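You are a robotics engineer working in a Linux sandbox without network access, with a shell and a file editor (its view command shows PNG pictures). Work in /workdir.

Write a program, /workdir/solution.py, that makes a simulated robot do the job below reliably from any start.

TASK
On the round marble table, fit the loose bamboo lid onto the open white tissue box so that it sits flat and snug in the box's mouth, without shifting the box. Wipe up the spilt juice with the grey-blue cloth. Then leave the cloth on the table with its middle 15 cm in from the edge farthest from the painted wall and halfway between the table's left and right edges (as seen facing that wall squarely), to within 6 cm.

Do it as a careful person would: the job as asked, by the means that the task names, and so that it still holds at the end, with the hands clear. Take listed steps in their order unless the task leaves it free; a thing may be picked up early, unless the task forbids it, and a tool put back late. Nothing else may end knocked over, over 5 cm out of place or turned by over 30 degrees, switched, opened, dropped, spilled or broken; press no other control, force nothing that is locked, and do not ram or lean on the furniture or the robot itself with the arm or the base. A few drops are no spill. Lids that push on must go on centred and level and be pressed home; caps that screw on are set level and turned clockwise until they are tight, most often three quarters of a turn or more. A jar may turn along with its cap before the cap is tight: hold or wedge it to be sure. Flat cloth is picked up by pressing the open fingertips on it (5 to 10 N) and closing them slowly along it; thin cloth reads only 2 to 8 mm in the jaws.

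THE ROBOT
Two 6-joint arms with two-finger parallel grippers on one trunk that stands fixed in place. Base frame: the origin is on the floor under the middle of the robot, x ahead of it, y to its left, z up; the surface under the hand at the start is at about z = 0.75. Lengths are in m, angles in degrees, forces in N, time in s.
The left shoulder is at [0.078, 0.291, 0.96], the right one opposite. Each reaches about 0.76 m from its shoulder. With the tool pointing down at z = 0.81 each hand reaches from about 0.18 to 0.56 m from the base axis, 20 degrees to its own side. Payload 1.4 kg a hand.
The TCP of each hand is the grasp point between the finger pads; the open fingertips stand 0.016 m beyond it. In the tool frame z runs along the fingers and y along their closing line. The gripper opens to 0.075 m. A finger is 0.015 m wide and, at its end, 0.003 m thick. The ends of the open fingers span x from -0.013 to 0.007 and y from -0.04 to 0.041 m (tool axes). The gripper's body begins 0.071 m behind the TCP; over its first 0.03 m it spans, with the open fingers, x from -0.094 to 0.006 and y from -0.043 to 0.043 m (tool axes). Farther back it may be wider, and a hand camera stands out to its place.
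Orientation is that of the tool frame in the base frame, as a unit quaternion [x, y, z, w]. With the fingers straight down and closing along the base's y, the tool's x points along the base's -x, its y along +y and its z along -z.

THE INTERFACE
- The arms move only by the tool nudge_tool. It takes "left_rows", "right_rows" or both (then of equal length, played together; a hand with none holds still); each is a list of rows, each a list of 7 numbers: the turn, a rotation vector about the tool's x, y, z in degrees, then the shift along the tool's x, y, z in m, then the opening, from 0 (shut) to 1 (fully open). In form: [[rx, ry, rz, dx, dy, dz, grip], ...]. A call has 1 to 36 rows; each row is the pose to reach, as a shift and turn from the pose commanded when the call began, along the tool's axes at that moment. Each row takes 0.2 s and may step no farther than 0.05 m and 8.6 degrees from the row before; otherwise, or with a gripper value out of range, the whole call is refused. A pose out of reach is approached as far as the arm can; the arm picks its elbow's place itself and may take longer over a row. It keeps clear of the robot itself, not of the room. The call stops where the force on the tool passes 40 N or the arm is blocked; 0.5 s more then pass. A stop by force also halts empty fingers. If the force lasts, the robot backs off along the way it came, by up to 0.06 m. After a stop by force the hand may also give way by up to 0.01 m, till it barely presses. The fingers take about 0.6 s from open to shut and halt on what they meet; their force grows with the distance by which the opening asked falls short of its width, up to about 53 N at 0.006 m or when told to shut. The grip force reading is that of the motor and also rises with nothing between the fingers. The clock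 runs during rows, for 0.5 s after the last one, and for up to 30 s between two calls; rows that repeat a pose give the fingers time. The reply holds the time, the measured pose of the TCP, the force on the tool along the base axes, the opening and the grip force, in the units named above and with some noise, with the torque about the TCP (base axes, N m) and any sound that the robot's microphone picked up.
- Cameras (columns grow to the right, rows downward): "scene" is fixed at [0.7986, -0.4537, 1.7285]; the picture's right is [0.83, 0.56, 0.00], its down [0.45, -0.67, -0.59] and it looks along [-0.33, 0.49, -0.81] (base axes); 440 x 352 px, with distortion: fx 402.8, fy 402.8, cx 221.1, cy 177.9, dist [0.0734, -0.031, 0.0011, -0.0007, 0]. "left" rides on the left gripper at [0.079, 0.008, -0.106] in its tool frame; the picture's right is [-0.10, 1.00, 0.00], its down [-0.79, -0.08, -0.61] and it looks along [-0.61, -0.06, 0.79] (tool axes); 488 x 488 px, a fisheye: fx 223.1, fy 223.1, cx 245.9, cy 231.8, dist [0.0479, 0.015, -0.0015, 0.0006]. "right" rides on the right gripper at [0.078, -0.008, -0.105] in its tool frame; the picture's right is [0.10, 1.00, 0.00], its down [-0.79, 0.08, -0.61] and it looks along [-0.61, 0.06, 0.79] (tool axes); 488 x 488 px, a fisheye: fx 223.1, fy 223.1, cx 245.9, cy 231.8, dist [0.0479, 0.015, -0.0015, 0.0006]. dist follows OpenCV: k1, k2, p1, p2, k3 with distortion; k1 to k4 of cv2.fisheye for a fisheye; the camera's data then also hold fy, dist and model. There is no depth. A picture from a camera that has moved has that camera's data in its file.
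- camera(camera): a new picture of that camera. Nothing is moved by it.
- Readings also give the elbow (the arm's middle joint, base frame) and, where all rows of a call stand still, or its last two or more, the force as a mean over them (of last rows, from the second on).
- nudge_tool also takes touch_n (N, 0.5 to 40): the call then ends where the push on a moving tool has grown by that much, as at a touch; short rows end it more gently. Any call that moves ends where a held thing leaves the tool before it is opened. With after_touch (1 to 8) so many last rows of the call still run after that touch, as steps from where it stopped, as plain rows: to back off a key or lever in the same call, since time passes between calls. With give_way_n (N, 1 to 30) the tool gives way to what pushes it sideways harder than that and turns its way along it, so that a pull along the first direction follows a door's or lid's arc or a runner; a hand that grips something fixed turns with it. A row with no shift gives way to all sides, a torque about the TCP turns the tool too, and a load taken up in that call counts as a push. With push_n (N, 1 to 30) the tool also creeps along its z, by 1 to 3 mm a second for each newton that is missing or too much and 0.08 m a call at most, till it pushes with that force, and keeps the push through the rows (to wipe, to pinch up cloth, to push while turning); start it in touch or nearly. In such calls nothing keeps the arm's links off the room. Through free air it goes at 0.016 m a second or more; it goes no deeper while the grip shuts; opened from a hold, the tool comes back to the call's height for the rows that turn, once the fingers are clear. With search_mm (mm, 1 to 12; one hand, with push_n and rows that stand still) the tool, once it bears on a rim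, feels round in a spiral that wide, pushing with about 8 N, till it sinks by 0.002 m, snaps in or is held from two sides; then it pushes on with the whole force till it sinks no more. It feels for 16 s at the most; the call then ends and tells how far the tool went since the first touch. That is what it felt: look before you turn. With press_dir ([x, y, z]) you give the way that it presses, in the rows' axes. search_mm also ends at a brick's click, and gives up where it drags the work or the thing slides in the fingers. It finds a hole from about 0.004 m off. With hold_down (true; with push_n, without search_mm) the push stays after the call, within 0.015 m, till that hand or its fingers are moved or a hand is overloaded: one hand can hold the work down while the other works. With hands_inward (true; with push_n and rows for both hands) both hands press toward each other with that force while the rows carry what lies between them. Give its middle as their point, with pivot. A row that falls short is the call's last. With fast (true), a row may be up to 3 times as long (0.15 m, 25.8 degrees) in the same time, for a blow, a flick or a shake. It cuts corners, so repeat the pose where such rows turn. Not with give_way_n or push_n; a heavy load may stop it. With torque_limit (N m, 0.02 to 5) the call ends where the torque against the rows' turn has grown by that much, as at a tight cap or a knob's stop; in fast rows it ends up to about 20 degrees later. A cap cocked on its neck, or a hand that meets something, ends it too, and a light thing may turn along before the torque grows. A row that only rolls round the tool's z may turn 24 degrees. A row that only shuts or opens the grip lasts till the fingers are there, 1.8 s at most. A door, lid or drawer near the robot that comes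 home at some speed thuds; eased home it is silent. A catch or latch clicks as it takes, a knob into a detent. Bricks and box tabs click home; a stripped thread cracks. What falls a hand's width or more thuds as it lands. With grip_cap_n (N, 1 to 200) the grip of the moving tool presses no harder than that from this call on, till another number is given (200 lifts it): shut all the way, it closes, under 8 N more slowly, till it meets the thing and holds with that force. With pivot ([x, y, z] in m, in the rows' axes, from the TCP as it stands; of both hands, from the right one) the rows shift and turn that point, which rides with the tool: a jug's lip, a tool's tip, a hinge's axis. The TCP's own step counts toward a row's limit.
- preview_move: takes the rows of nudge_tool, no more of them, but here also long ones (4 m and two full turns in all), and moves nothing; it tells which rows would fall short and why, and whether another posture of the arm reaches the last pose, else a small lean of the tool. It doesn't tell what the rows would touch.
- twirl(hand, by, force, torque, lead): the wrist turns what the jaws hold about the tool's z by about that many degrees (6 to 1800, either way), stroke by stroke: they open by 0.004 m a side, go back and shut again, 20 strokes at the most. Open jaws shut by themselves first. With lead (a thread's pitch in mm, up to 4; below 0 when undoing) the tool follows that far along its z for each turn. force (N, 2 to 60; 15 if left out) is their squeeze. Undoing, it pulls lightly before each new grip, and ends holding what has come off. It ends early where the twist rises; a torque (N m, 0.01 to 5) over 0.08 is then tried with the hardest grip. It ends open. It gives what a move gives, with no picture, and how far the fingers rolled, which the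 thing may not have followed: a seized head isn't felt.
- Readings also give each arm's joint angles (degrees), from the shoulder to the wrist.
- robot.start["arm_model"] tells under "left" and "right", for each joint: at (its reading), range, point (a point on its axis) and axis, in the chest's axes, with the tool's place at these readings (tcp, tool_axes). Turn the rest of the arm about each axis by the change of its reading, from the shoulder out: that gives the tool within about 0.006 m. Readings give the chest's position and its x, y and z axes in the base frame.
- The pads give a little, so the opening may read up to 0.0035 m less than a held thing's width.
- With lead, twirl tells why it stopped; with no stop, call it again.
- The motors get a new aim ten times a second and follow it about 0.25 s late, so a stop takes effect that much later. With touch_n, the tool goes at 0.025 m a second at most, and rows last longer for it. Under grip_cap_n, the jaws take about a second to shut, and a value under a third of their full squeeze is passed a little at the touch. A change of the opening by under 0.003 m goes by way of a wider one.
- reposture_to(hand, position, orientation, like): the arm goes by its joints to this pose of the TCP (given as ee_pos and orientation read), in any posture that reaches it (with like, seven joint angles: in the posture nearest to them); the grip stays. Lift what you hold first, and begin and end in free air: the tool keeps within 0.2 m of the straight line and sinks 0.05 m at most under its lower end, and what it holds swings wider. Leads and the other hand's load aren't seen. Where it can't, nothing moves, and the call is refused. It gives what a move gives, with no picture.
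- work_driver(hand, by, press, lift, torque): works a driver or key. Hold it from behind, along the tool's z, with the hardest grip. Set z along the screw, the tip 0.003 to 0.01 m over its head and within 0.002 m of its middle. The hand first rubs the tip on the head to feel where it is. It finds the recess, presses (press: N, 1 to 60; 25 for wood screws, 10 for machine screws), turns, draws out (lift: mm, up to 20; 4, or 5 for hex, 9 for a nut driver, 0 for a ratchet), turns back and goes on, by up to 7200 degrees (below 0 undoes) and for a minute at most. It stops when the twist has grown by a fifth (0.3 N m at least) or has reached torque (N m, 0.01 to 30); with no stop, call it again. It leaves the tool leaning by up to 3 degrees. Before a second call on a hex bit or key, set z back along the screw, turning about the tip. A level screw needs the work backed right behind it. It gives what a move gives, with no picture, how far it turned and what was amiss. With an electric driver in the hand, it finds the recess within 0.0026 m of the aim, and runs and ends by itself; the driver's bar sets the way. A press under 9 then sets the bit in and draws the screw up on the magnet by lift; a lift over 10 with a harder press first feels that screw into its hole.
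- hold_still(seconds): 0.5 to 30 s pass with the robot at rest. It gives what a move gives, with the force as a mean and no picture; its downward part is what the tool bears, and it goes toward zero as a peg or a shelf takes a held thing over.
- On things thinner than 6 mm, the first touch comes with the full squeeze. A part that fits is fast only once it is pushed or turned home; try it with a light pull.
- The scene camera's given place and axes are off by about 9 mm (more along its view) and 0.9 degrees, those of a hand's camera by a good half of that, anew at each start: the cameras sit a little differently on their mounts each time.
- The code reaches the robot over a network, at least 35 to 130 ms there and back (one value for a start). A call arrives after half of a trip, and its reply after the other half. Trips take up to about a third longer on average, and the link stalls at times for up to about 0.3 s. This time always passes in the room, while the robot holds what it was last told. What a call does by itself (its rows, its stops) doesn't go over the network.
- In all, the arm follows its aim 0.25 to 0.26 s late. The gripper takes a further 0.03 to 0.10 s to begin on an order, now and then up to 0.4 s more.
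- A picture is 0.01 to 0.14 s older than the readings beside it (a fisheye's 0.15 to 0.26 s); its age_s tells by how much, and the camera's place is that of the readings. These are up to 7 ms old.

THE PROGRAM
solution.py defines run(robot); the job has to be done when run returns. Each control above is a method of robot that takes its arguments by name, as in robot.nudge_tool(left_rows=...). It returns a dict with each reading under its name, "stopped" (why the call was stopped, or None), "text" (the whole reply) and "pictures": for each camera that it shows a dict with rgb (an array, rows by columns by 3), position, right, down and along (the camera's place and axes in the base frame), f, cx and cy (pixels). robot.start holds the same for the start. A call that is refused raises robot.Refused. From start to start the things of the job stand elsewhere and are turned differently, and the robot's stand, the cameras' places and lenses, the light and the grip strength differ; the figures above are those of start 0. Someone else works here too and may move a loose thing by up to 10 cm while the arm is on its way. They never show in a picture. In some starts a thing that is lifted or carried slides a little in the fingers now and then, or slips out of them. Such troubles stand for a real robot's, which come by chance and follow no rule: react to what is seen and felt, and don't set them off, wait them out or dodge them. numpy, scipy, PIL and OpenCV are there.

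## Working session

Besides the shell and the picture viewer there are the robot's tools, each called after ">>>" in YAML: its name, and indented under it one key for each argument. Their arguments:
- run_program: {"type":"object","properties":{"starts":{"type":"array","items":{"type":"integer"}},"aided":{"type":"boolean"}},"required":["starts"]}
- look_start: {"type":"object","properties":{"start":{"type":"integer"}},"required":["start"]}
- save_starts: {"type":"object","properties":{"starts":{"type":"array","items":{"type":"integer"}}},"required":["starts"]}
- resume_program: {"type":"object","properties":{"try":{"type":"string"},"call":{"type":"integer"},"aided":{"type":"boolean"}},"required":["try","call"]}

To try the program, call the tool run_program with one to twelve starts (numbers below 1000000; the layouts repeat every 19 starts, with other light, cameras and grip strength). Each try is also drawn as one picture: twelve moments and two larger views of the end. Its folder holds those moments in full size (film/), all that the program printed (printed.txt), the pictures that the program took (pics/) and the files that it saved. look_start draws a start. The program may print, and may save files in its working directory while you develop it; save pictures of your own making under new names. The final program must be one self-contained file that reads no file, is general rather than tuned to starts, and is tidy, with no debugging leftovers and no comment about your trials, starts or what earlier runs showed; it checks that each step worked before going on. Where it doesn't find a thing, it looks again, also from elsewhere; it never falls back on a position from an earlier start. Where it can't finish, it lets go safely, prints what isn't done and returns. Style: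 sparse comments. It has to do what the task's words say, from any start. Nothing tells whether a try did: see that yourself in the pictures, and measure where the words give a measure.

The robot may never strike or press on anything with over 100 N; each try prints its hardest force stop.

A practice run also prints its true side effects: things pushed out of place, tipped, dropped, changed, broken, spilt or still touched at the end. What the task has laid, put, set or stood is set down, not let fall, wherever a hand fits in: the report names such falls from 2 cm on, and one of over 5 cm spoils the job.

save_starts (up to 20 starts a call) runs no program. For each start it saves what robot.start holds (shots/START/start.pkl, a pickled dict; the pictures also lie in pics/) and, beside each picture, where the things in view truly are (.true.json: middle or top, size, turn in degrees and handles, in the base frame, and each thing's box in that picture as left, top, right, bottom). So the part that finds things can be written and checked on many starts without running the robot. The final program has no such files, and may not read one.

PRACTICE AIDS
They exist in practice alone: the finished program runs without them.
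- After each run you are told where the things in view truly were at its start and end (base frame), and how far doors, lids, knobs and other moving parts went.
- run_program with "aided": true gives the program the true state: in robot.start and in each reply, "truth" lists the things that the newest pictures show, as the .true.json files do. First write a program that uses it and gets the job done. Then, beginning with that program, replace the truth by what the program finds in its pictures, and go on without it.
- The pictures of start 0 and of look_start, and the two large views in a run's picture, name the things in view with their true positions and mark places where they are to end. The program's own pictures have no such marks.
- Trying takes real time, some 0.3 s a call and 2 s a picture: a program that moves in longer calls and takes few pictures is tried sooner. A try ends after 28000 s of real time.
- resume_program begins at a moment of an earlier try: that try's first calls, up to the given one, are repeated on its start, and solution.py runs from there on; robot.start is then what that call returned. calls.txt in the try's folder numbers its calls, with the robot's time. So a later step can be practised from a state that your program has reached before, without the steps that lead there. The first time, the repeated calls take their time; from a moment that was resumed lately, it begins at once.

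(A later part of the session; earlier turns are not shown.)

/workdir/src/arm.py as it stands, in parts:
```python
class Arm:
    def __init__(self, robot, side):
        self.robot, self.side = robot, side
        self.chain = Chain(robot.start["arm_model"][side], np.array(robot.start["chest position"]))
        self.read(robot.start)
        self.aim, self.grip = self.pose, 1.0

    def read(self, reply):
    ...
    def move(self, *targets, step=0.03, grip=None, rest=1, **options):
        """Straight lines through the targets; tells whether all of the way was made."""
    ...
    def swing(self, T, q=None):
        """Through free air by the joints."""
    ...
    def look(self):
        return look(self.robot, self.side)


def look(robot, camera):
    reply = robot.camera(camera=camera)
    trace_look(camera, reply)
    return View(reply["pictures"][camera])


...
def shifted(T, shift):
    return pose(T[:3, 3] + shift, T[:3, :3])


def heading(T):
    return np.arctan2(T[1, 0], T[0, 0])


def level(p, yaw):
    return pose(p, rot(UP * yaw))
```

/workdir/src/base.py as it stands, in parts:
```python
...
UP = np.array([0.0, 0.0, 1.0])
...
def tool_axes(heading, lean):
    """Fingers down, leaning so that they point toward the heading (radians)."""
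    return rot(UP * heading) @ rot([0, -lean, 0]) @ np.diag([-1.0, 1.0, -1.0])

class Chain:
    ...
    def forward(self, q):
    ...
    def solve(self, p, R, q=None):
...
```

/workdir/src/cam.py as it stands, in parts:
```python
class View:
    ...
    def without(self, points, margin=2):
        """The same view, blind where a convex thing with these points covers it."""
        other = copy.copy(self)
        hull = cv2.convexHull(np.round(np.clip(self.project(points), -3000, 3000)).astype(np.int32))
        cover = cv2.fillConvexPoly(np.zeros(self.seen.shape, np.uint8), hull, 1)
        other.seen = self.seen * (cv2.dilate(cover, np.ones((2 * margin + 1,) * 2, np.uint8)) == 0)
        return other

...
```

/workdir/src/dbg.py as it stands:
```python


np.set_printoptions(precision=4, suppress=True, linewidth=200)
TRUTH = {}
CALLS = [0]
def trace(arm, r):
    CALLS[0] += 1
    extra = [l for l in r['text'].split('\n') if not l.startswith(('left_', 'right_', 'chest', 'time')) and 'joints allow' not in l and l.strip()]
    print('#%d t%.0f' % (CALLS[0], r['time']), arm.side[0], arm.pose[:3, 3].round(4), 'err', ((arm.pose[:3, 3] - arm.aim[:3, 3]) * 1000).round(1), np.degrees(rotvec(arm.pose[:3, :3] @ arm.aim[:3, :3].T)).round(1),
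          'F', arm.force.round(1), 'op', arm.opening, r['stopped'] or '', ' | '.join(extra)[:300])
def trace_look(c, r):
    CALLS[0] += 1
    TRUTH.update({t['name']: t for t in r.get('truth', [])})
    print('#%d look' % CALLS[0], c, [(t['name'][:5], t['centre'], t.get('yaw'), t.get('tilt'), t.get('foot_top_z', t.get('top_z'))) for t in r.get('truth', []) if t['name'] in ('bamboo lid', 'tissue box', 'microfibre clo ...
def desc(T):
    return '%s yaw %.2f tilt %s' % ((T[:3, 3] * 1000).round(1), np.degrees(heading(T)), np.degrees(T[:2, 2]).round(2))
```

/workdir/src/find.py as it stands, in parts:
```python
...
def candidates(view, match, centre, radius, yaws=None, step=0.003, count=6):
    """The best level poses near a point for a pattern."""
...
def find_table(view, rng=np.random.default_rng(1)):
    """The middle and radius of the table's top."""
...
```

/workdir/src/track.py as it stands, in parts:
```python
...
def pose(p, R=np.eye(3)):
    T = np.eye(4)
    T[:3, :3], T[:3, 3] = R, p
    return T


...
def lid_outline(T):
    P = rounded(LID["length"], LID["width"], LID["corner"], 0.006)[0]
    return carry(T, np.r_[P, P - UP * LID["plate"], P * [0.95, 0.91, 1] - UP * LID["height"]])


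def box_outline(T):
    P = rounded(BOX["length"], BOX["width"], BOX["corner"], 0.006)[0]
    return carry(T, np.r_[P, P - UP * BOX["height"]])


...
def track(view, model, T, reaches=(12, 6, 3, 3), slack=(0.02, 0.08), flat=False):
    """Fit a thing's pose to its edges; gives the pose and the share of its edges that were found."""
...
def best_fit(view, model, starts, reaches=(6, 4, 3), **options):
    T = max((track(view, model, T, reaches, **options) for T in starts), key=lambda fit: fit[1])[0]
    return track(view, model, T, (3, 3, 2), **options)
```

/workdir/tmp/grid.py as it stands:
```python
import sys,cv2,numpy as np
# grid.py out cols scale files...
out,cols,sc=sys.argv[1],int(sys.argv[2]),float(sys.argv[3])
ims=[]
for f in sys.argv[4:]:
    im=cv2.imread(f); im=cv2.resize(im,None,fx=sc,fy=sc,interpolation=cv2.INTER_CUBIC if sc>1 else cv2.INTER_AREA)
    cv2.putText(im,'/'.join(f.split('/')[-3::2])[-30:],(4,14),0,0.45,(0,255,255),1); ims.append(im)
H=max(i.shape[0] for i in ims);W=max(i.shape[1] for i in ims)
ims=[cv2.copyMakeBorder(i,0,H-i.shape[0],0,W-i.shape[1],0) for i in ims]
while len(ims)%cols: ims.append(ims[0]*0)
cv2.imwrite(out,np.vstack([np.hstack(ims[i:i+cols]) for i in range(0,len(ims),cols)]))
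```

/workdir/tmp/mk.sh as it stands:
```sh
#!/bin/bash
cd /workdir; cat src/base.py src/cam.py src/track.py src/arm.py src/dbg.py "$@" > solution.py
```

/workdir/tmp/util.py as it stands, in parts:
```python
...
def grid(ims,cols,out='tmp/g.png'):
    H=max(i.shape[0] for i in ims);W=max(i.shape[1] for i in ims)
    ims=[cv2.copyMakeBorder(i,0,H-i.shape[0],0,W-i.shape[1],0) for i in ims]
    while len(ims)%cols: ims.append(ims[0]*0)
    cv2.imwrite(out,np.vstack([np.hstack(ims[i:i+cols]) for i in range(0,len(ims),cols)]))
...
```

```bash
cd /workdir; cat >> src/find.py <<'E'


def find_box(view, near, radius, yaws=None, flat=False):
    heights = (0,) if flat else (0, -0.018, 0.018)
    starts = [T for h in heights for _, T in candidates(view, box_match, near + UP * h, radius, yaws, count=16 if flat else 8)]
    T, share = best_fit(view, filled_box_edges, starts, (4, 3, 2) if flat else (10, 7, 4, 3), flat=flat)
    return track(view, box_edges, T, (3, 2), flat=flat)[0], share


def find_lid(view, near, radius, yaws=None, flat=False):
    starts = [T for _, T in candidates(view, lid_match, near, radius, yaws)]
    return best_fit(view, lid_edges, starts, (4, 3, 2) if flat else (20, 14, 8, 4, 3), flat=flat)


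def facing_like(T, yaw):
    """The same symmetric thing with its length pointing the way nearer to the yaw."""
    return T if np.cos(heading(T) - yaw) >= 0 else T @ level([0, 0, 0], np.pi)


def levelled(T):
    return level(T[:3, 3], heading(T))
E
cat > src/exp6.py <<'E'
def reachable(arm, *poses):
    return all(arm.chain.solve(T[:3, 3], T[:3, :3])[1] < 5e-4 for T in poses)

def toward(T, now, want):
    """T moved as much as it takes to get from one pose to the other."""
    return pose(T[:3, 3] + want[:3, 3] - now[:3, 3], want[:3, :3] @ now[:3, :3].T @ T[:3, :3])

def run(robot):
    TRUTH.update({t['name']:t for t in robot.start.get('truth',[])})
    L=Arm(robot,'left'); Rr=Arm(robot,'right')
    v=View(robot.start['pictures']['scene'])
    c,r,_=find_table(v)
    box,s=find_box(v,c+UP*0.082,r-0.05,flat=True); box=facing_like(box,-0.7); sbox=box
    lid,s2=find_lid(v.without(box_outline(box),1),c+UP*0.013,r,flat=True); lid=facing_like(lid,0)
    print('scene',desc(box),s,desc(lid),s2)
    def vantage(box,back):
        for lean in range(35,75,5):
            R=tool_axes(np.radians(80),np.radians(lean)); V=box@pose(np.array([0.09,-0.23-back,0.17])-R@[0.078,-0.008,-0.105],R)
            if reachable(Rr,V): print('lean',lean); return V
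    Rr.move(vantage(box,0.06),grip=0)
    yaws=heading(box)+np.radians([-6,-3,0,3,6])
    B,s=find_box(Rr.look(),box[:3,3],0.12,yaws); print('right box',desc(B),s)
    box=level([*B[:2,3],0.832],heading(box))
    before=Rr.pose
    Rr.move(vantage(box,0.0))
    B,s=find_box(Rr.look(),box[:3,3],0.04,yaws); print('right box',desc(B),s)
    for lean in range(30,50,5):
        G=pose([-0.035,-0.04,0.004],tool_axes(0,np.radians(lean)))
        if reachable(L,shifted(box@G,UP*0.08),shifted(box@G,[0.015,0,0])): break
    print('grip lean',lean)
    for k in range(4):
        L.move(shifted(lid@G,UP*0.12),grip=1)
        A,s=find_lid(L.look(),lid[:3,3],0.15); A=facing_like(A,heading(lid)); print('left lid',desc(A),s)
        for h in (0.04,-0.008):
            lid=level([*A[:2,3],0.763],heading(A))
            T=toward(L.pose,levelled(A)@np.linalg.inv(A)@L.pose,levelled(A)@G)
            print('grasp at',T[:3,3])
            if h>0:
                L.move(shifted(T,UP*h))
                A,s=track(L.look(),lid_edges,A,(20,14,8,4,3,3)); print('left lid',desc(A),s)
            else:
                T=toward(L.aim,L.pose,T)
                L.move(shifted(T,UP*h),step=0.01)
        L.move(grip=0,rest=5)
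        A,s=track(L.look(),lid_edges,L.pose@np.linalg.inv(G),(30,20,14,8,4,3,3)); held=np.linalg.inv(L.pose)@A; print('grasp in lid',desc(np.linalg.inv(held)@np.linalg.inv(pose([0,0,0],G[:3,:3]))),s)
        L.move(shifted(L.aim,UP*0.16),step=0.02)
        if L.opening>0.02: break
    L.move(shifted(box@np.linalg.inv(held),UP*0.08))
    dq=np.radians([0.8,-2.0,-3.0,3.0,1.2,1.2])
    def approach(T,*more,**kw):
        q,_=L.chain.solve(T[:3,3],T[:3,:3],L.q); a=L.chain.forward(q); b=L.chain.forward(q+dq)
        L.move(pose(T[:3,3]+b[0]-a[0],b[1]@a[1].T@T[:3,:3]),rest=0)
        L.move(T,*more,step=0.004,**kw)
    rel=None
    def measure(guess):
        v=Rr.look()
        if guess is None:
            T,s1=max((find_lid(v,B[:3,3]+UP*h,0.06,yaws) for h in (0.05,0.07,0.09)),key=lambda f:f[1]); T=facing_like(T,heading(B))
        else:
            T,s1=track(v,lid_edges,B@guess,(12,8,4,3,3))
        B2,s2=track(v.without(lid_outline(T)),box_edges,B,(3,3),slack=(0.001,0.005))
        rel=np.linalg.inv(B)@T
        print('   REL',desc(rel),round(s1,2),round(s2,2),'boxmoved',desc(np.linalg.inv(B)@B2))
        return rel
    guess=None
    for h in [0.045,0.03,0.022,0.022]:
        rel=measure(guess)
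        now=box@rel; want=shifted(box,UP*h)
        approach(want@np.linalg.inv(now)@L.aim)
        guess=pose(UP*h)
    rel=measure(guess); L.look(); look(robot,'scene')
    for k in range(3):
        L.move(shifted(L.aim,-UP*0.008),step=0.004); rel=measure(shifted(rel,-UP*0.004))
    L.look(); look(robot,'scene')
    L.move(grip=0.83,rest=4); rel=measure(rel)
    L.move(shifted(L.aim,UP*0.08),step=0.01); measure(rel); L.look(); look(robot,'scene')
E
sed -i 's#src/arm.py src/dbg.py#src/arm.py src/find.py src/dbg.py#' tmp/mk.sh
python - <<'E'
s=open('/workdir/src/dbg.py').read()
s=s.replace("""[(t['name'][:5], t['centre'], t.get('yaw'), t.get('tilt'), t.get('foot_top_z', t.get('top_z'))) for t in r.get('truth', []) if t['name'] in ('bamboo lid', 'tissue box', 'microfibre cloth')])""","""*['%s %s y%s t%s %s' % (t['name'][:5], t['centre'], t.get('yaw'), t.get('tilt'), t.get('foot_top_z', t.get('top_z'))) for t in r.get('truth', []) if t['name'] in SHOW])""")
s=s.replace("TRUTH = {}","TRUTH = {}\nSHOW = ['bamboo lid', 'tissue box']")
open('/workdir/src/dbg.py','w').write(s)
E
tmp/mk.sh src/exp6.py
```

```text
(no output)
```

>>> run_program:
  starts: [0]
  aided: true

```text
start 0: the program ran to its end; ended at 49 s after 42 calls; force stops 0; side effects: none; picture: runs/011_start0/film.png
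truly, at the start (base frame, m): bamboo lid middle [0.479, 0.371, 0.756], turned 46.0 degrees; mouth top [0.63, 0.148, 0.827], turned -45.0 degrees; microfibre cloth middle [0.338, 0.052, 0.757], its own corners [[0.42, -0.021, 0.772], [0.443, -0.016, 0.753], [0.441, -0.018, 0.757], [0.416, -0.021, 0.757]], 26% lying open; round marble table top [0.568, 0.073, 0.75], turned -45.0 degrees; tissue middle [0.628, 0.146, 0.818], its own corners [[0.532, 0.182, 0.818], [0.665, 0.051, 0.818], [0.665, 0.051, 0.819], [0.532, 0.182, 0.819]], 55% lying open; tissue stack middle [0.63, 0.148, 0.786], turned -45.0 degrees; tissue box middle [0.63, 0.148, 0.791], turned -45.0 degrees
truly, at the end (base frame, m): bamboo lid middle [0.63, 0.148, 0.834], turned -45.0 degrees; mouth top [0.63, 0.148, 0.827], turned -45.0 degrees; microfibre cloth middle [0.338, 0.052, 0.757], its own corners [[0.42, -0.021, 0.772], [0.443, -0.016, 0.753], [0.441, -0.018, 0.757], [0.416, -0.021, 0.757]], 26% lying open; round marble table top [0.568, 0.073, 0.75], turned -45.0 degrees; tissue middle [0.628, 0.146, 0.818], its own corners [[0.532, 0.182, 0.818], [0.665, 0.051, 0.818], [0.665, 0.051, 0.819], [0.532, 0.182, 0.819]], 55% lying open; tissue box middle [0.63, 0.148, 0.791], turned -45.0 degrees
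0 [0.843, 0.856] tissu [0.63, 0.148, 0.791] y-45.0 t0 [0.75, 0.832]
   REL [ 0.4  0.6 24.3] yaw -0.05 tilt [ 0.02 -0.11] 0.64 0.57 boxmoved [-0.  -0.7 -0.7] yaw -0.00 tilt [-0.   -0.06]
#27 look left bambo [0.629, 0.148, 0.849] y-45.0 t0 [0.842, 0.856] tissu [0.63, 0.148, 0.791] y-45.0 t0 [0.75, 0.832]
#28 look scene bambo [0.629, 0.148, 0.849] y-45.0 t0 [0.842, 0.856] tissu [0.63, 0.148, 0.791] y-45.0 t0 [0.75, 0.832]
#29 t40 l [0.5828 0.1375 0.8541] err [-5.9  0.5  0.5] [0.5 1.3 0.6] F [-1.1 -0.6 -0.3] op 0.0459  
#30 look right bambo [0.629, 0.149, 0.841] y-45.0 t0 [0.834, 0.849] tissu [0.63, 0.148, 0.791] y-45.0 t0 [0.75, 0.832]
   REL [-0.7  0.6 15.1] yaw -0.19 tilt [0.26 0.08] 0.71 0.08 boxmoved [ 0.1 -0.2 -0.2] yaw -0.00 tilt [ 0.   -0.02]
#31 t42 l [0.5839 0.1375 0.847 ] err [-4.8  0.5  1.4] [0.3 1.  0.6] F [ 2.9 -1.2  1.5] op 0.0459  
#32 look right bambo [0.63, 0.148, 0.835] y-45.0 t0 [0.828, 0.842] tissu [0.63, 0.148, 0.791] y-45.0 t0 [0.75, 0.832]
   REL [-0.   1.   8.3] yaw -0.24 tilt [-0.13 -0.03] 0.7 0.0 boxmoved [0. 0. 0.] yaw 0.00 tilt [0. 0.]
#33 t43 l [0.5842 0.1372 0.8465] err [-4.5  0.2  8.9] [0.3 0.8 0.6] F [ 4.7 -1.8  5.5] op 0.0459  
#34 look right bambo [0.63, 0.148, 0.835] y-45.0 t0 [0.828, 0.841] tissu [0.63, 0.148, 0.791] y-45.0 t0 [0.75, 0.832]
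   REL [0.3 1.6 7.7] yaw -0.22 tilt [-0.07 -0.13] 0.7 0.0 boxmoved [0. 0. 0.] yaw 0.00 tilt [0. 0.]
#35 look left bambo [0.63, 0.148, 0.835] y-45.0 t0 [0.828, 0.841] tissu [0.63, 0.148, 0.791] y-45.0 t0 [0.75, 0.832]
#36 look scene bambo [0.63, 0.148, 0.835] y-45.0 t0 [0.828, 0.841] tissu [0.63, 0.148, 0.791] y-45.0 t0 [0.75, 0.832]
#37 t46 l [0.5836 0.1366 0.847 ] err [-5.1 -0.4  9.4] [0.2 1.  0.6] F [-2.8  0.5 -0.1] op 0.0622  
#38 look right bambo [0.63, 0.148, 0.834] y-45.0 t0 [0.828, 0.841] tissu [0.63, 0.148, 0.791] y-45.0 t0 [0.75, 0.832]
   REL [0.3 1.9 7.3] yaw -0.17 tilt [-0.12  0.02] 0.71 0.0 boxmoved [0. 0. 0.] yaw 0.00 tilt [0. 0.]
#39 t49 l [0.5872 0.1367 0.9105] err [-1.5 -0.3 -7.1] [0.3 0.9 0.2] F [-3.8 -0.1 -2.3] op 0.0622  
#40 look right bambo [0.63, 0.148, 0.834] y-45.0 t0 [0.828, 0.841] tissu [0.63, 0.148, 0.791] y-45.0 t0 [0.75, 0.832]
   REL [0.4 1.3 7.6] yaw -0.07 tilt [-0.04  0.14] 0.95 0.0 boxmoved [0. 0. 0.] yaw 0.00 tilt [0. 0.]
#41 look left bambo [0.63, 0.148, 0.834] y-45.0 t0 [0.828, 0.841] tissu [0.63, 0.148, 0.791] y-45.0 t0 [0.75, 0.832]
#42 look scene bambo [0.63, 0.148, 0.834] y-45.0 t0 [0.828, 0.841] tissu [0.63, 0.148, 0.791] y-45.0 t0 [0.75, 0.832]
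```

```bash
cd /workdir; head -44 runs/011_start0/printed.txt | cut -c1-200; cd runs/011_start0/pics; ls *right.png | tr '\n' ' '; cd /workdir; python tmp/grid.py tmp/g.png 3 1.2 $(ls runs/011_start0/pics/*right.png | sed -n '2p;3p;4p;8p;11p;13p')
```

```text
scene [625.8 128.4 832. ] yaw -44.29 tilt [-0.  0.] 0.7473660332613957 [479.6 344.3 763. ] yaw 45.96 tilt [-0.  0.] 0.8755847944032479
lean 35
#1 t5 r [ 0.5803 -0.0615  0.9657] err [-3.6  1.6  5. ] [ 0.1 -0.2 -0.2] F [-4.9 -1.8 -0.1] op 0.0  
#2 look right bambo [0.479, 0.371, 0.756] y46.0 t0 [0.75, 0.763] tissu [0.63, 0.148, 0.791] y-45.0 t0 [0.75, 0.832]
right box [639.5 151.8 821.3] yaw -43.75 tilt [1.38 0.48] 0.6396811245186992
lean 60
#3 t8 r [0.6462 0.0026 1.0212] err [ 2.1 -4.   4.2] [-0.3 -0.2 -0.4] F [-6.  -3.4 -1.4] op 0.0  
#4 look right bambo [0.479, 0.371, 0.756] y46.0 t0 [0.75, 0.763] tissu [0.63, 0.148, 0.791] y-45.0 t0 [0.75, 0.832]
right box [639.9 154.3 828.1] yaw -44.22 tilt [1.12 0.86] 0.8780646245290618
grip lean 30
#5 t11 l [0.4822 0.2889 0.8878] err [-1.9 -2.5  0.8] [-0.3  0.1 -0.5] F [0.  0.1 0.1] op 0.075  
#6 look left bambo [0.479, 0.371, 0.756] y46.0 t0 [0.75, 0.763] tissu [0.63, 0.148, 0.791] y-45.0 t0 [0.75, 0.832]
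left lid [489.8 372.4 751. ] yaw 49.16 tilt [-1.2   1.34] 0.9653508155072896
grasp at [0.4944 0.323  0.7568]
#7 t13 l [0.4973 0.3221 0.8031] err [ 2.9 -0.9  6.3] [ 0.3 -0.7  0.1] F [ 1.1 -0.4  1.7] op 0.075  
#8 look left bambo [0.479, 0.371, 0.756] y46.0 t0 [0.75, 0.763] tissu [0.63, 0.148, 0.791] y-45.0 t0 [0.75, 0.832]
left lid [488.8 374.  752.2] yaw 49.04 tilt [-1.5   1.28] 0.9111459880263261
grasp at [0.4948 0.3224 0.7576]
#9 t15 l [0.4961 0.3224 0.7659] err [ 4.2 -0.9 22.5] [ 0.6 -0.9  0.1] F [-5.  -2.2 13.1] op 0.075  
#10 t17 l [0.4962 0.3239 0.7658] err [ 4.3  0.6 22.4] [ 1.2 -0.9 -0.1] F [-2.6 -2.2 12.4] op 0.0459  
#11 look left bambo [0.483, 0.368, 0.756] y47.0 t0 [0.75, 0.763] tissu [0.63, 0.148, 0.791] y-45.0 t0 [0.75, 0.832]
grasp in lid [-33.7 -34.7  13.1] yaw -0.41 tilt [-0.82 -0.38] 0.7902730902015506
#12 t20 l [0.4855 0.323  0.8906] err [ -6.4  -0.3 -12.8] [ 0.2  1.6 -0.4] F [-0.3 -0.4 -2.6] op 0.0459  
#13 t24 l [0.5856 0.1541 0.9218] err [-5.6  3.6 -3.3] [0.1 1.3 0.8] F [-8.3  3.2 -3.1] op 0.0459  
#14 look right bambo [0.633, 0.166, 0.91] y-46.0 t2 [0.899, 0.92] tissu [0.63, 0.148, 0.791] y-45.0 t0 [0.75, 0.832]
   REL [-10.5  14.5  83.9] yaw -1.60 tilt [ 1.21 -1.15] 0.62 0.75 boxmoved [ 0.  -0.3  0.2] yaw -0.05 tilt [ 0.09 -0.17]
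#15 t25 l [0.5834 0.1278 0.9048] err [ -5.9   1.6 -13.3] [ 0.4  2.3 -0.2] F [13.8 -3.6  1.7] op 0.0459  
#16 t28 l [0.5822 0.1319 0.8831] err [-6.9  0.3 -3.5] [0.5 1.6 0.4] F [-5.1  1.  -2. ] op 0.0459  
#17 look right bambo [0.628, 0.142, 0.87] y-45.0 t1 [0.862, 0.879] tissu [0.63, 0.148, 0.791] y-45.0 t0 [0.75, 0.832]
   REL [ 2.8 -6.1 45.3] yaw -0.69 tilt [ 0.39 -0.07] 0.69 0.63 boxmoved [ 0.1 -0.6 -0.6] yaw -0.00 tilt [-0.   -0.05]
#18 t29 l [0.5854 0.1322 0.8848] err [ -7.6   0.5 -17.8] [ 0.8  2.8 -0.4] F [-3.4  0.4 -2.8] op 0.0459  
#19 t31 l [0.586  0.1375 0.8696] err [-5.5  0.1 -1.6] [0.4 1.1 0.5] F [ 0.9 -0.7  0.1] op 0.0459  
#20 look right bambo [0.632, 0.149, 0.857] y-44.0 t0 [0.85, 0.864] tissu [0.63, 0.148, 0.791] y-45.0 t0 [0.75, 0.832]
   REL [ 1.1  2.  31.4] yaw 0.16 tilt [-0.37 -0.29] 0.7 0.64 boxmoved [ 0.1 -0.6 -0.6] yaw 0.02 tilt [-0.02 -0.05]
#21 t32 l [0.5828 0.1353 0.8742] err [ -8.8   4.2 -19.4] [0.5 3.  0. ] F [10.  -2.1 -1.3] op 0.0459  
#22 t35 l [0.5837 0.1373 0.8605] err [-5.7  0.4 -1.7] [0.2 1.1 0.6] F [-9.7  1.7 -0.7] op 0.0459  
#23 look right bambo [0.63, 0.148, 0.847] y-44.0 t0 [0.84, 0.855] tissu [0.63, 0.148, 0.791] y-45.0 t0 [0.75, 0.832]
   REL [ 0.1  0.6 22.4] yaw 0.51 tilt [0.12 0.19] 0.71 0.56 boxmoved [-0.  -0.7 -0.7] yaw -0.00 tilt [-0.01 -0.06]
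#24 t36 l [0.5801 0.1364 0.868 ] err [-10.9   5.2 -24.9] [0.7 3.6 0.4] F [-1.1  0.1 -4.3] op 0.0459  
#25 t38 l [0.5839 0.137  0.8629] err [-4.8 -0.   1.3] [0.3 1.  0.6] F [ 2.2 -0.3  1. ] op 0.0459  
#26 look right bambo [0.63, 0.148, 0.85] y-45.0 t0 [0.843, 0.856] tissu [0.63, 0.148, 0.791] y-45.0 t0 [0.75, 0.832]
   REL [ 0.4  0.6 24.3] yaw -0.05 tilt [ 0.02 -0.11] 0.64 0.57 boxmoved [-0.  -0.7 -0.7] yaw -0.00 tilt [-0.   -0.06]
#27 look left bambo [0.629, 0.148, 0.849] y-45.0 t0 [0.842, 0.856] tissu [0.63, 0.148, 0.791] y-45.0 t0 [0.75, 0.832]
#28 look scene bambo [0.629, 0.148, 0.849] y-45.0 t0 [0.842, 0.856] tissu [0.63, 0.148, 0.791] y-45.0 t0 [0.75, 0.832]
000_right.png 003_right.png 005_right.png 018_right.png 021_right.png 025_right.png 029_right.png 032_right.png 036_right.png 038_right.png 040_right.png 044_right.png 046_right.png 
```

View /workdir/tmp/g.png

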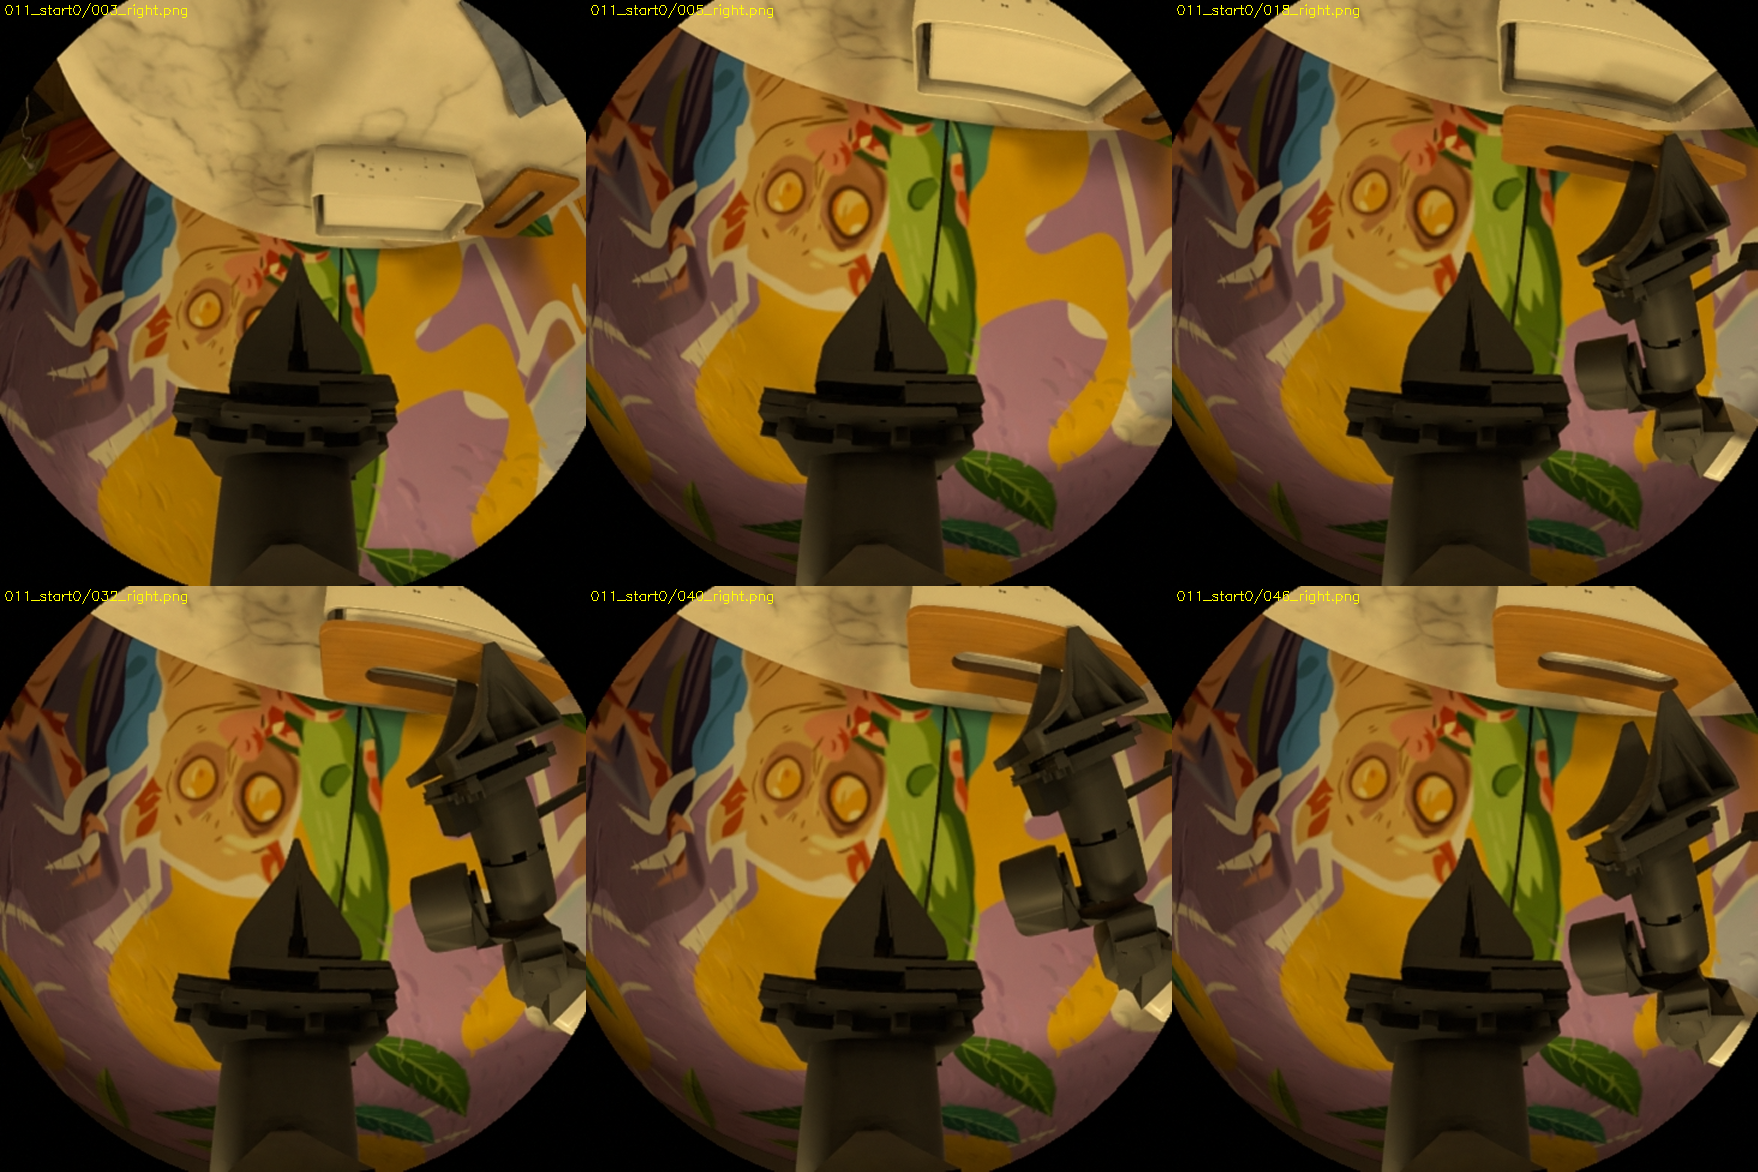

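```bash
cd /workdir; tail -3 runs/011_start0/calls.txt | cut -c1-150; cat > src/exp7.py <<'E'
def touch(arm, lag, tries=6):
    for _ in range(tries):
        z=arm.pose[2,3]
        T=arm.aim.copy(); T[2,3]=z-lag
        arm.move(T,step=0.005)
        if z-arm.pose[2,3]<0.001: break
def run(robot):
    SHOW.append('microfibre cloth')
    L=Arm(robot,'left'); R=Arm(robot,'right')
    L.move(grip=0,rest=3)
    L.move(shifted(L.aim,[0.01,-0.01,-0.045]),step=0.01)
    touch(L,0.015); L.look()
    L.move(shifted(L.aim,UP*0.12)); L.look()
    L.move(pose([0.35,0.36,1.0],tool_axes(0,0.3)))
    c=np.array([0.338,0.052,0.757])
    A=tool_axes(0.3,0)
    R.swing(pose(c+UP*0.15,A)); R.move(grip=1); R.look()
    R.move(pose(c+UP*0.04,A)); R.look()
    touch(R,0.016); R.look()
    for g in (0.8,0.6,0.4,0.2,0): R.move(grip=g,rest=1)
    R.look(); look(robot,'scene')
    R.move(shifted(R.aim,UP*0.05),step=0.01); R.look(); look(robot,'scene')
    s=np.array([0.418,-0.182,0])
    T=R.aim.copy(); T[:2,3]=s[:2]+[0,0.1]
    R.move(T,step=0.02); R.look(); look(robot,'scene')
    touch(R,0.016)
    R.move(shifted(R.aim,[0,-0.15,0]),step=0.015); R.look(); look(robot,'scene')
    R.move(shifted(R.aim,[0,0.22,0]),step=0.015); R.look(); look(robot,'scene')
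E
python - <<'E'
s=open('/workdir/src/arm.py').read()
s=s.replace('''        self.chain = Chain(robot.start["arm_model"][side]''','''        self.chain = Chain(robot.start["arm_model"][side]''')
E
tmp/mk.sh src/exp7.py
```

```text
40 48.8 s camera
41 48.9 s camera
42 49.0 s camera
```

>>> resume_program:
  try: "runs/011_start0"
  call: 39
  aided: true

```text
start 0: the program ran to its end; ended at 97 s after 42 calls; force stops 0; side effects: tissue box cloth is still touched; picture: runs/012_start0/film.png
truly, at the start (base frame, m): bamboo lid middle [0.479, 0.371, 0.756], turned 46.0 degrees; mouth top [0.63, 0.148, 0.827], turned -45.0 degrees; microfibre cloth middle [0.338, 0.052, 0.757], its own corners [[0.42, -0.021, 0.772], [0.443, -0.016, 0.753], [0.441, -0.018, 0.757], [0.416, -0.021, 0.757]], 26% lying open; round marble table top [0.568, 0.073, 0.75], turned -45.0 degrees; tissue middle [0.628, 0.146, 0.818], its own corners [[0.532, 0.182, 0.818], [0.665, 0.051, 0.818], [0.665, 0.051, 0.819], [0.532, 0.182, 0.819]], 55% lying open; tissue stack middle [0.63, 0.148, 0.786], turned -45.0 degrees; tissue box middle [0.63, 0.148, 0.791], turned -45.0 degrees
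truly, at the end (base frame, m): bamboo lid middle [0.63, 0.148, 0.834], turned -45.0 degrees; mouth top [0.63, 0.148, 0.827], turned -45.0 degrees; microfibre cloth middle [0.426, -0.028, 0.764], its own corners [[0.486, -0.085, 0.767], [0.51, -0.079, 0.753], [0.508, -0.079, 0.757], [0.481, -0.078, 0.758]], 18% lying open; round marble table top [0.568, 0.073, 0.75], turned -45.0 degrees; tissue box middle [0.63, 0.148, 0.791], turned -45.0 degrees; tissue middle [0.628, 0.146, 0.818], its own corners [[0.532, 0.182, 0.818], [0.665, 0.051, 0.818], [0.665, 0.051, 0.819], [0.532, 0.182, 0.819]], 55% lying open
ene bambo [0.63, 0.148, 0.834] y-45.0 t0 [0.828, 0.841] micro [0.339, 0.055, 0.763] yNone tNone 0.8 tissu [0.63, 0.148, 0.791] y-45.0 t0 [0.75, 0.832]
#25 t80 r [0.3349 0.0506 0.8017] err [-3.1 -1.4 -8.5] [-0.4  1.1 -0.1] F [-3.6 -4.3 -1.9] op 0.0109  
#26 look right bambo [0.63, 0.148, 0.834] y-45.0 t0 [0.828, 0.841] micro [0.335, 0.051, 0.777] yNone tNone 0.821 tissu [0.63, 0.148, 0.791] y-45.0 t0 [0.75, 0.832]
#27 look scene bambo [0.63, 0.148, 0.834] y-45.0 t0 [0.828, 0.841] micro [0.335, 0.051, 0.777] yNone tNone 0.821 tissu [0.63, 0.148, 0.791] y-45.0 t0 [0.75, 0.832]
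#28 t82 r [ 0.4163 -0.0821  0.8053] err [-1.7 -0.1 -4.9] [-0.3  1.  -0.4] F [ 0.2  0.1 -1.3] op 0.0109  
#29 look right bambo [0.63, 0.148, 0.834] y-45.0 t0 [0.828, 0.841] micro [0.418, -0.08, 0.781] yNone tNone 0.827 tissu [0.63, 0.148, 0.791] y-45.0 t0 [0.75, 0.832]
#30 look scene bambo [0.63, 0.148, 0.834] y-45.0 t0 [0.828, 0.841] micro [0.418, -0.08, 0.781] yNone tNone 0.827 tissu [0.63, 0.148, 0.791] y-45.0 t0 [0.75, 0.832]
#31 t84 r [ 0.4184 -0.0807  0.7956] err [0.4 1.3 6.3] [ 0.4 -0.2 -0.4] F [0.1 0.1 1.8] op 0.0109  
#32 t86 r [ 0.4192 -0.0802  0.7867] err [1.2 1.8 7.1] [ 0.5 -0.5 -0.4] F [-0.2  0.1  2.9] op 0.0109  
#33 t87 r [ 0.4202 -0.0799  0.7813] err [ 2.2  2.1 10.6] [ 0.5 -0.5 -0.4] F [-1.2 -0.2  3.3] op 0.0109  
#34 t88 r [ 0.42   -0.0796  0.7796] err [ 2.   2.4 14.3] [ 0.7 -0.6 -0.4] F [-0.5 -0.9  5.1] op 0.0109  
#35 t89 r [ 0.4196 -0.0792  0.7786] err [ 1.6  2.8 15. ] [ 0.7 -0.5 -0.4] F [-3.  -2.1  5. ] op 0.0109  
#36 t90 r [ 0.42   -0.079   0.7785] err [ 2.   3.  15.9] [ 0.7 -0.5 -0.4] F [-2.4 -0.8  5.6] op 0.0109  
#37 t93 r [ 0.4279 -0.2136  0.7747] err [ 9.9 18.4 12.1] [ 3.2 -2.  -0.4] F [3.4 5.  6. ] op 0.0109  
#38 look right bambo [0.63, 0.148, 0.834] y-45.0 t0 [0.828, 0.841] micro [0.43, -0.208, 0.765] yNone tNone 0.805 tissu [0.63, 0.148, 0.791] y-45.0 t0 [0.75, 0.832]
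#39 look scene bambo [0.63, 0.148, 0.834] y-45.0 t0 [0.828, 0.841] micro [0.43, -0.208, 0.765] yNone tNone 0.805 tissu [0.63, 0.148, 0.791] y-45.0 t0 [0.75, 0.832]
#40 t97 r [ 0.4218 -0.0204  0.7779] err [ 3.8 -8.4 15.3] [-0.8 -0.7 -0.4] F [-0.9 -3.7  3.5] op 0.0109  
#41 look right bambo [0.63, 0.148, 0.834] y-45.0 t0 [0.828, 0.841] micro [0.426, -0.028, 0.764] yNone tNone 0.803 tissu [0.63, 0.148, 0.791] y-45.0 t0 [0.75, 0.832]
#42 look scene bambo [0.63, 0.148, 0.834] y-45.0 t0 [0.828, 0.841] micro [0.426, -0.028, 0.764] yNone tNone 0.803 tissu [0.63, 0.148, 0.791] y-45.0 t0 [0.75, 0.832]
```

```bash
cd /workdir; head -24 runs/012_start0/printed.txt | sed 's/tissu.*//' | cut -c1-200;  python - <<'E'
import glob,cv2,numpy as np
exec(open('tmp/util.py').read())
R=sorted(glob.glob('runs/012_start0/pics/*right.png')); S=sorted(glob.glob('runs/012_start0/pics/*scene.png')); print(R,S)
g=lambda im:(255*(im/255.)**0.75).astype(np.uint8)
ims=[g(cv2.imread(f))[0:400,30:470] for f in R[-8:]]+[g(cv2.resize(cv2.imread(f)[70:330,60:346],(440,400))) for f in S[-4:]]
grid(ims,4)
E
```

```text
#1 t50 l [0.5872 0.137  0.9114] err [0.2 0.3 1. ] [ 0.  -0.2 -0.4] F [ 3.4 -1.  -0.3] op 0.0001  
#2 t52 l [0.6002 0.1285 0.8812] err [ 3.2  1.8 15.8] [-0.5 -1.7 -0.6] F [-0.8  1.3  2.2] op 0.0001  
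#3 t53 l [0.6002 0.1285 0.8813] err [ 3.2  1.8 15.1] [-0.5 -1.7 -0.6] F [-2.9  0.9  0.8] op 0.0001  
#4 look left bambo [0.63, 0.148, 0.834] y-45.0 t0 [0.828, 0.841] micro [0.338, 0.052, 0.757] yNone tNone 0.778 
#5 t55 l [0.5971 0.1299 0.9658] err [  0.1   3.2 -20.4] [-0.4 -1.9 -0.7] F [-3.5  1.4 -0.7] op 0.0001  left hand out of reach, approached as far as the arm can: row 4 (row 4: the arm can't take that p
#6 look left bambo [0.63, 0.148, 0.834] y-45.0 t0 [0.828, 0.841] micro [0.338, 0.052, 0.757] yNone tNone 0.778 
#7 t58 l [0.3514 0.3558 0.9991] err [ 1.4 -4.2 -0.9] [-0.1  0.4  0.2] F [3.4 0.2 1.7] op 0.0001  
#8 t59 r [0.3351 0.0554 0.9057] err [-2.9  3.4 -1.3] [0.5 0.2 0.6] F [-1.1 -2.4 -0.6] op 0.0  
#9 t61 r [0.3366 0.0528 0.9062] err [-1.4  0.8 -0.8] [0.1 0.1 0.3] F [-1.8 -1.6 -0.8] op 0.0753  
#10 look right bambo [0.63, 0.148, 0.834] y-45.0 t0 [0.828, 0.841] micro [0.338, 0.052, 0.757] yNone tNone 0.778 
#11 t62 r [0.3381 0.0564 0.8027] err [0.1 4.4 5.7] [ 0.6 -0.4  0.3] F [-0.6 -1.5  1.5] op 0.0753  
#12 look right bambo [0.63, 0.148, 0.834] y-45.0 t0 [0.828, 0.841] micro [0.338, 0.052, 0.757] yNone tNone 0.778 
#13 t64 r [0.3382 0.0549 0.7922] err [0.2 2.9 5.5] [ 0.6 -0.4  0.1] F [-2.3 -2.6  1.4] op 0.0753  
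#14 t66 r [0.3391 0.055  0.784 ] err [1.1 3.  7.8] [ 0.7 -0.4  0.1] F [-0.4 -0.2  1.3] op 0.0753  
#15 t67 r [0.3392 0.0551 0.7762] err [1.2 3.1 8.2] [ 0.7 -0.4  0.1] F [0.6 0.1 1.9] op 0.0753  
#16 t68 r [0.3391 0.0554 0.7755] err [ 1.1  3.4 15.3] [ 0.7 -0.4  0.1] F [0.3 1.5 4.8] op 0.0753  
#17 look right bambo [0.63, 0.148, 0.834] y-45.0 t0 [0.828, 0.841] micro [0.338, 0.052, 0.757] yNone tNone 0.778 
#18 t70 r [0.3392 0.0549 0.7751] err [ 1.2  2.9 14.9] [ 0.7 -0.5  0.2] F [-3.1 -3.5  4.9] op 0.0604  
#19 t72 r [0.3398 0.0548 0.7748] err [ 1.8  2.8 14.6] [ 0.8 -0.5  0.1] F [-3.9 -4.2  4.5] op 0.0434  
#20 t74 r [0.3395 0.0553 0.7752] err [ 1.5  3.3 15. ] [ 0.8 -0.5  0.2] F [-4.5 -5.   4.5] op 0.029  
#21 t76 r [0.3398 0.0561 0.7755] err [ 1.8  4.1 15.3] [ 1.1 -0.4  0.2] F [-1.2 -1.4  4.4] op 0.016  
#22 t77 r [0.3397 0.0563 0.7755] err [ 1.7  4.3 15.3] [ 1.1 -0.4  0.2] F [-0.8 -0.3  5. ] op 0.011  
#23 look right bambo [0.63, 0.148, 0.834] y-45.0 t0 [0.828, 0.841] micro [0.339, 0.055, 0.763] yNone tNone 0.8 
#24 look scene bambo [0.63, 0.148, 0.834] y-45.0 t0 [0.828, 0.841] micro [0.339, 0.055, 0.763] yNone tNone 0.8 
['runs/012_start0/pics/060_right.png', 'runs/012_start0/pics/062_right.png', 'runs/012_start0/pics/068_right.png', 'runs/012_start0/pics/076_right.png', 'runs/012_start0/pics/079_right.png', 'runs/012_start0/pics/082_right.png', 'runs/012_start0/pics/092_right.png', 'runs/012_start0/pics/095_right.png'] ['runs/012_start0/pics/077_scene.png', 'runs/012_start0/pics/080_scene.png', 'runs/012_start0/pics/083_scene.png', 'runs/012_start0/pics/093_scene.png', 'runs/012_start0/pics/096_scene.png']
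```

View /workdir/tmp/g.png

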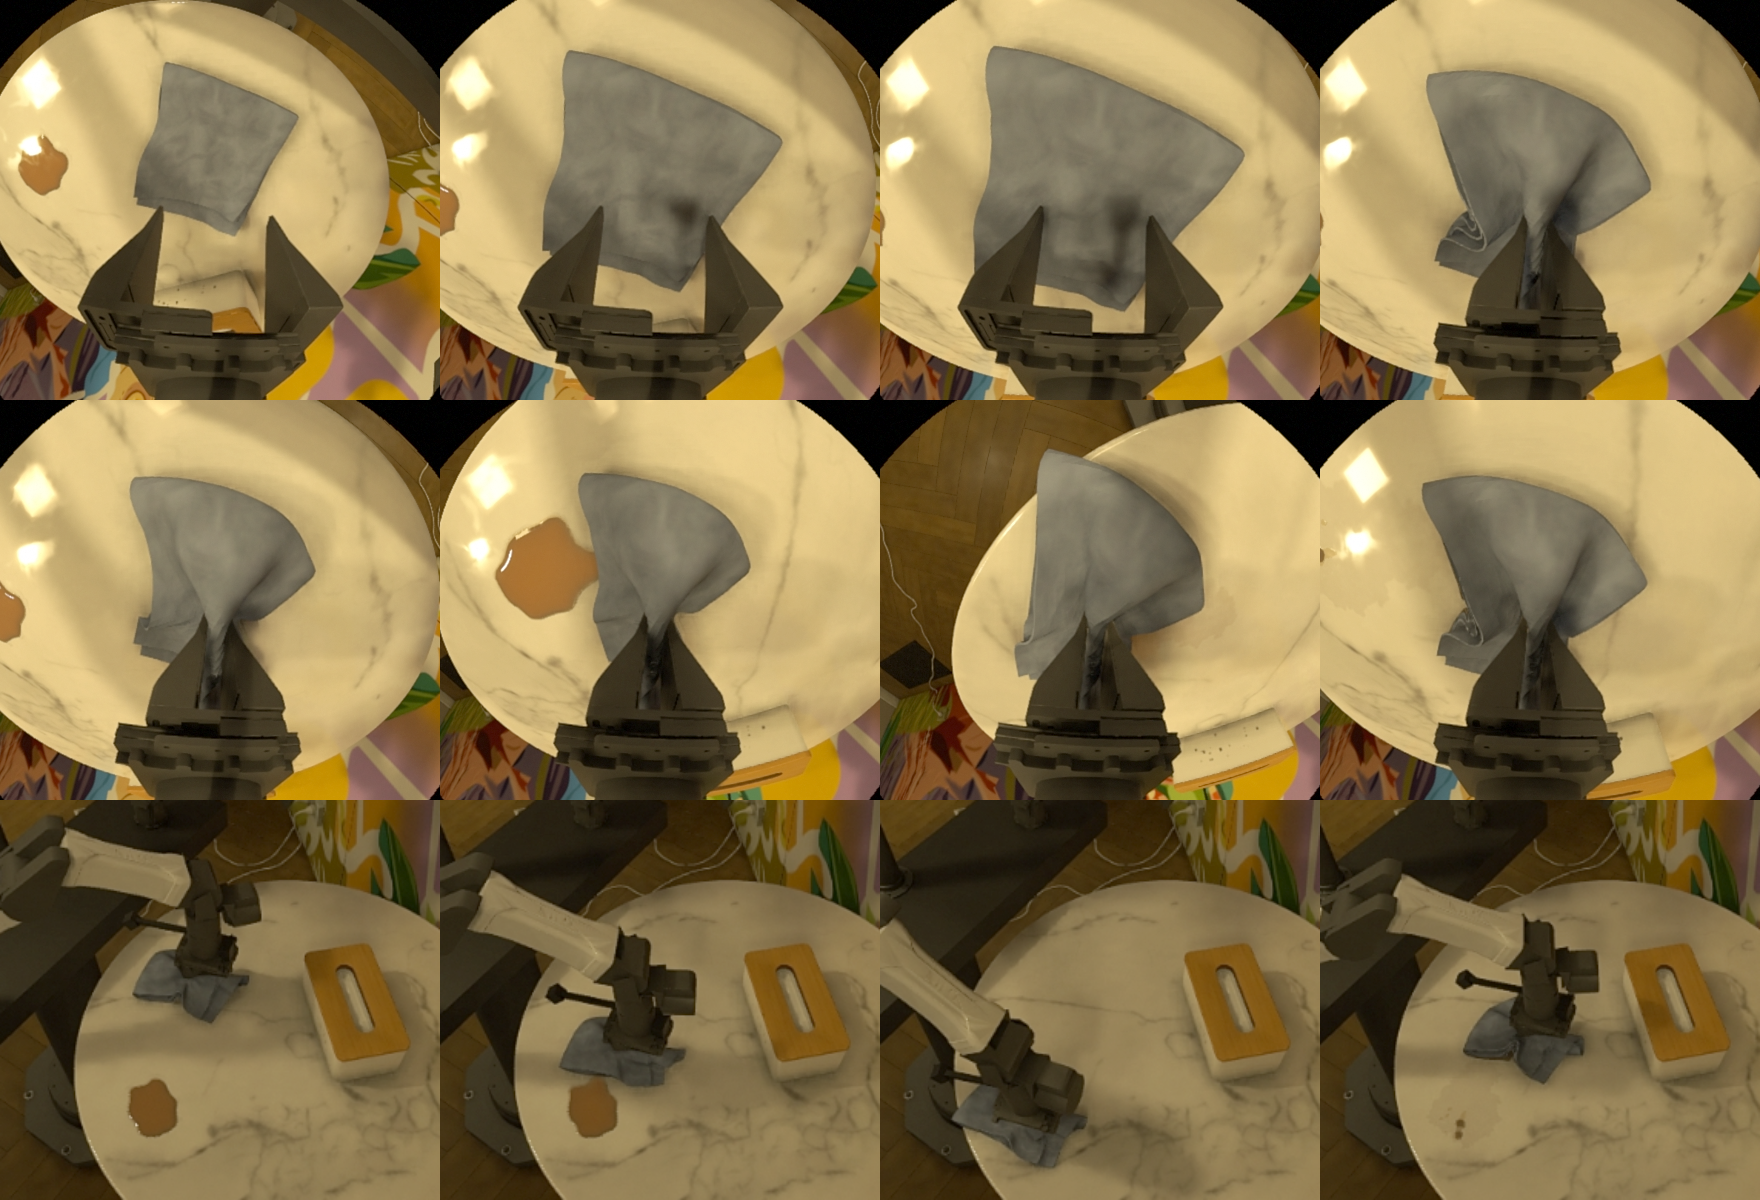

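```bash
cd /workdir; cat > src/exp7.py <<'E'
def touch(arm, lag, tries=6):
    for _ in range(tries):
        z=arm.pose[2,3]
        T=arm.aim.copy(); T[2,3]=z-lag
        arm.move(T,step=0.005)
        if z-arm.pose[2,3]<0.001: break
def run(robot):
    SHOW[:]=['microfibre cloth']
    R=Arm(robot,'right'); R.grip=0
    R.move(shifted(R.aim,UP*0.05))
    s=np.array([0.418,-0.182,0.8]); A=tool_axes(0.3,0)
    def check():
        R.move(pose(s+[0.0,0.15,0.07],A)); R.look(); look(robot,'scene')
    R.swing(pose(s+[0.0,0.15,0.07],A)); R.look(); look(robot,'scene')
    for k in range(3):
        R.move(pose(s+[0,0.07,-0.01],A)); touch(R,0.018); z=R.aim[2,3]
        P=lambda x,y: pose([s[0]+x,s[1]+y,z],A)
        R.move(P(0.02,-0.075),P(-0.02,-0.075),P(-0.02,0.07),step=0.015)
        check()
        robot.hold_still(seconds=10); look(robot,'scene')
    R.move(pose([0.389,-0.106,0.78],A)); touch(R,0.008); R.look()
    R.move(grip=1,rest=4); R.look()
    R.move(shifted(R.aim,UP*0.15)); R.look()
    R.move(pose([0.25,-0.3,1.0],A)); look(robot,'scene')
E
tmp/mk.sh src/exp7.py; tail -2 runs/012_start0/calls.txt
```

```text
80 97.0 s camera
81 97.1 s camera
```

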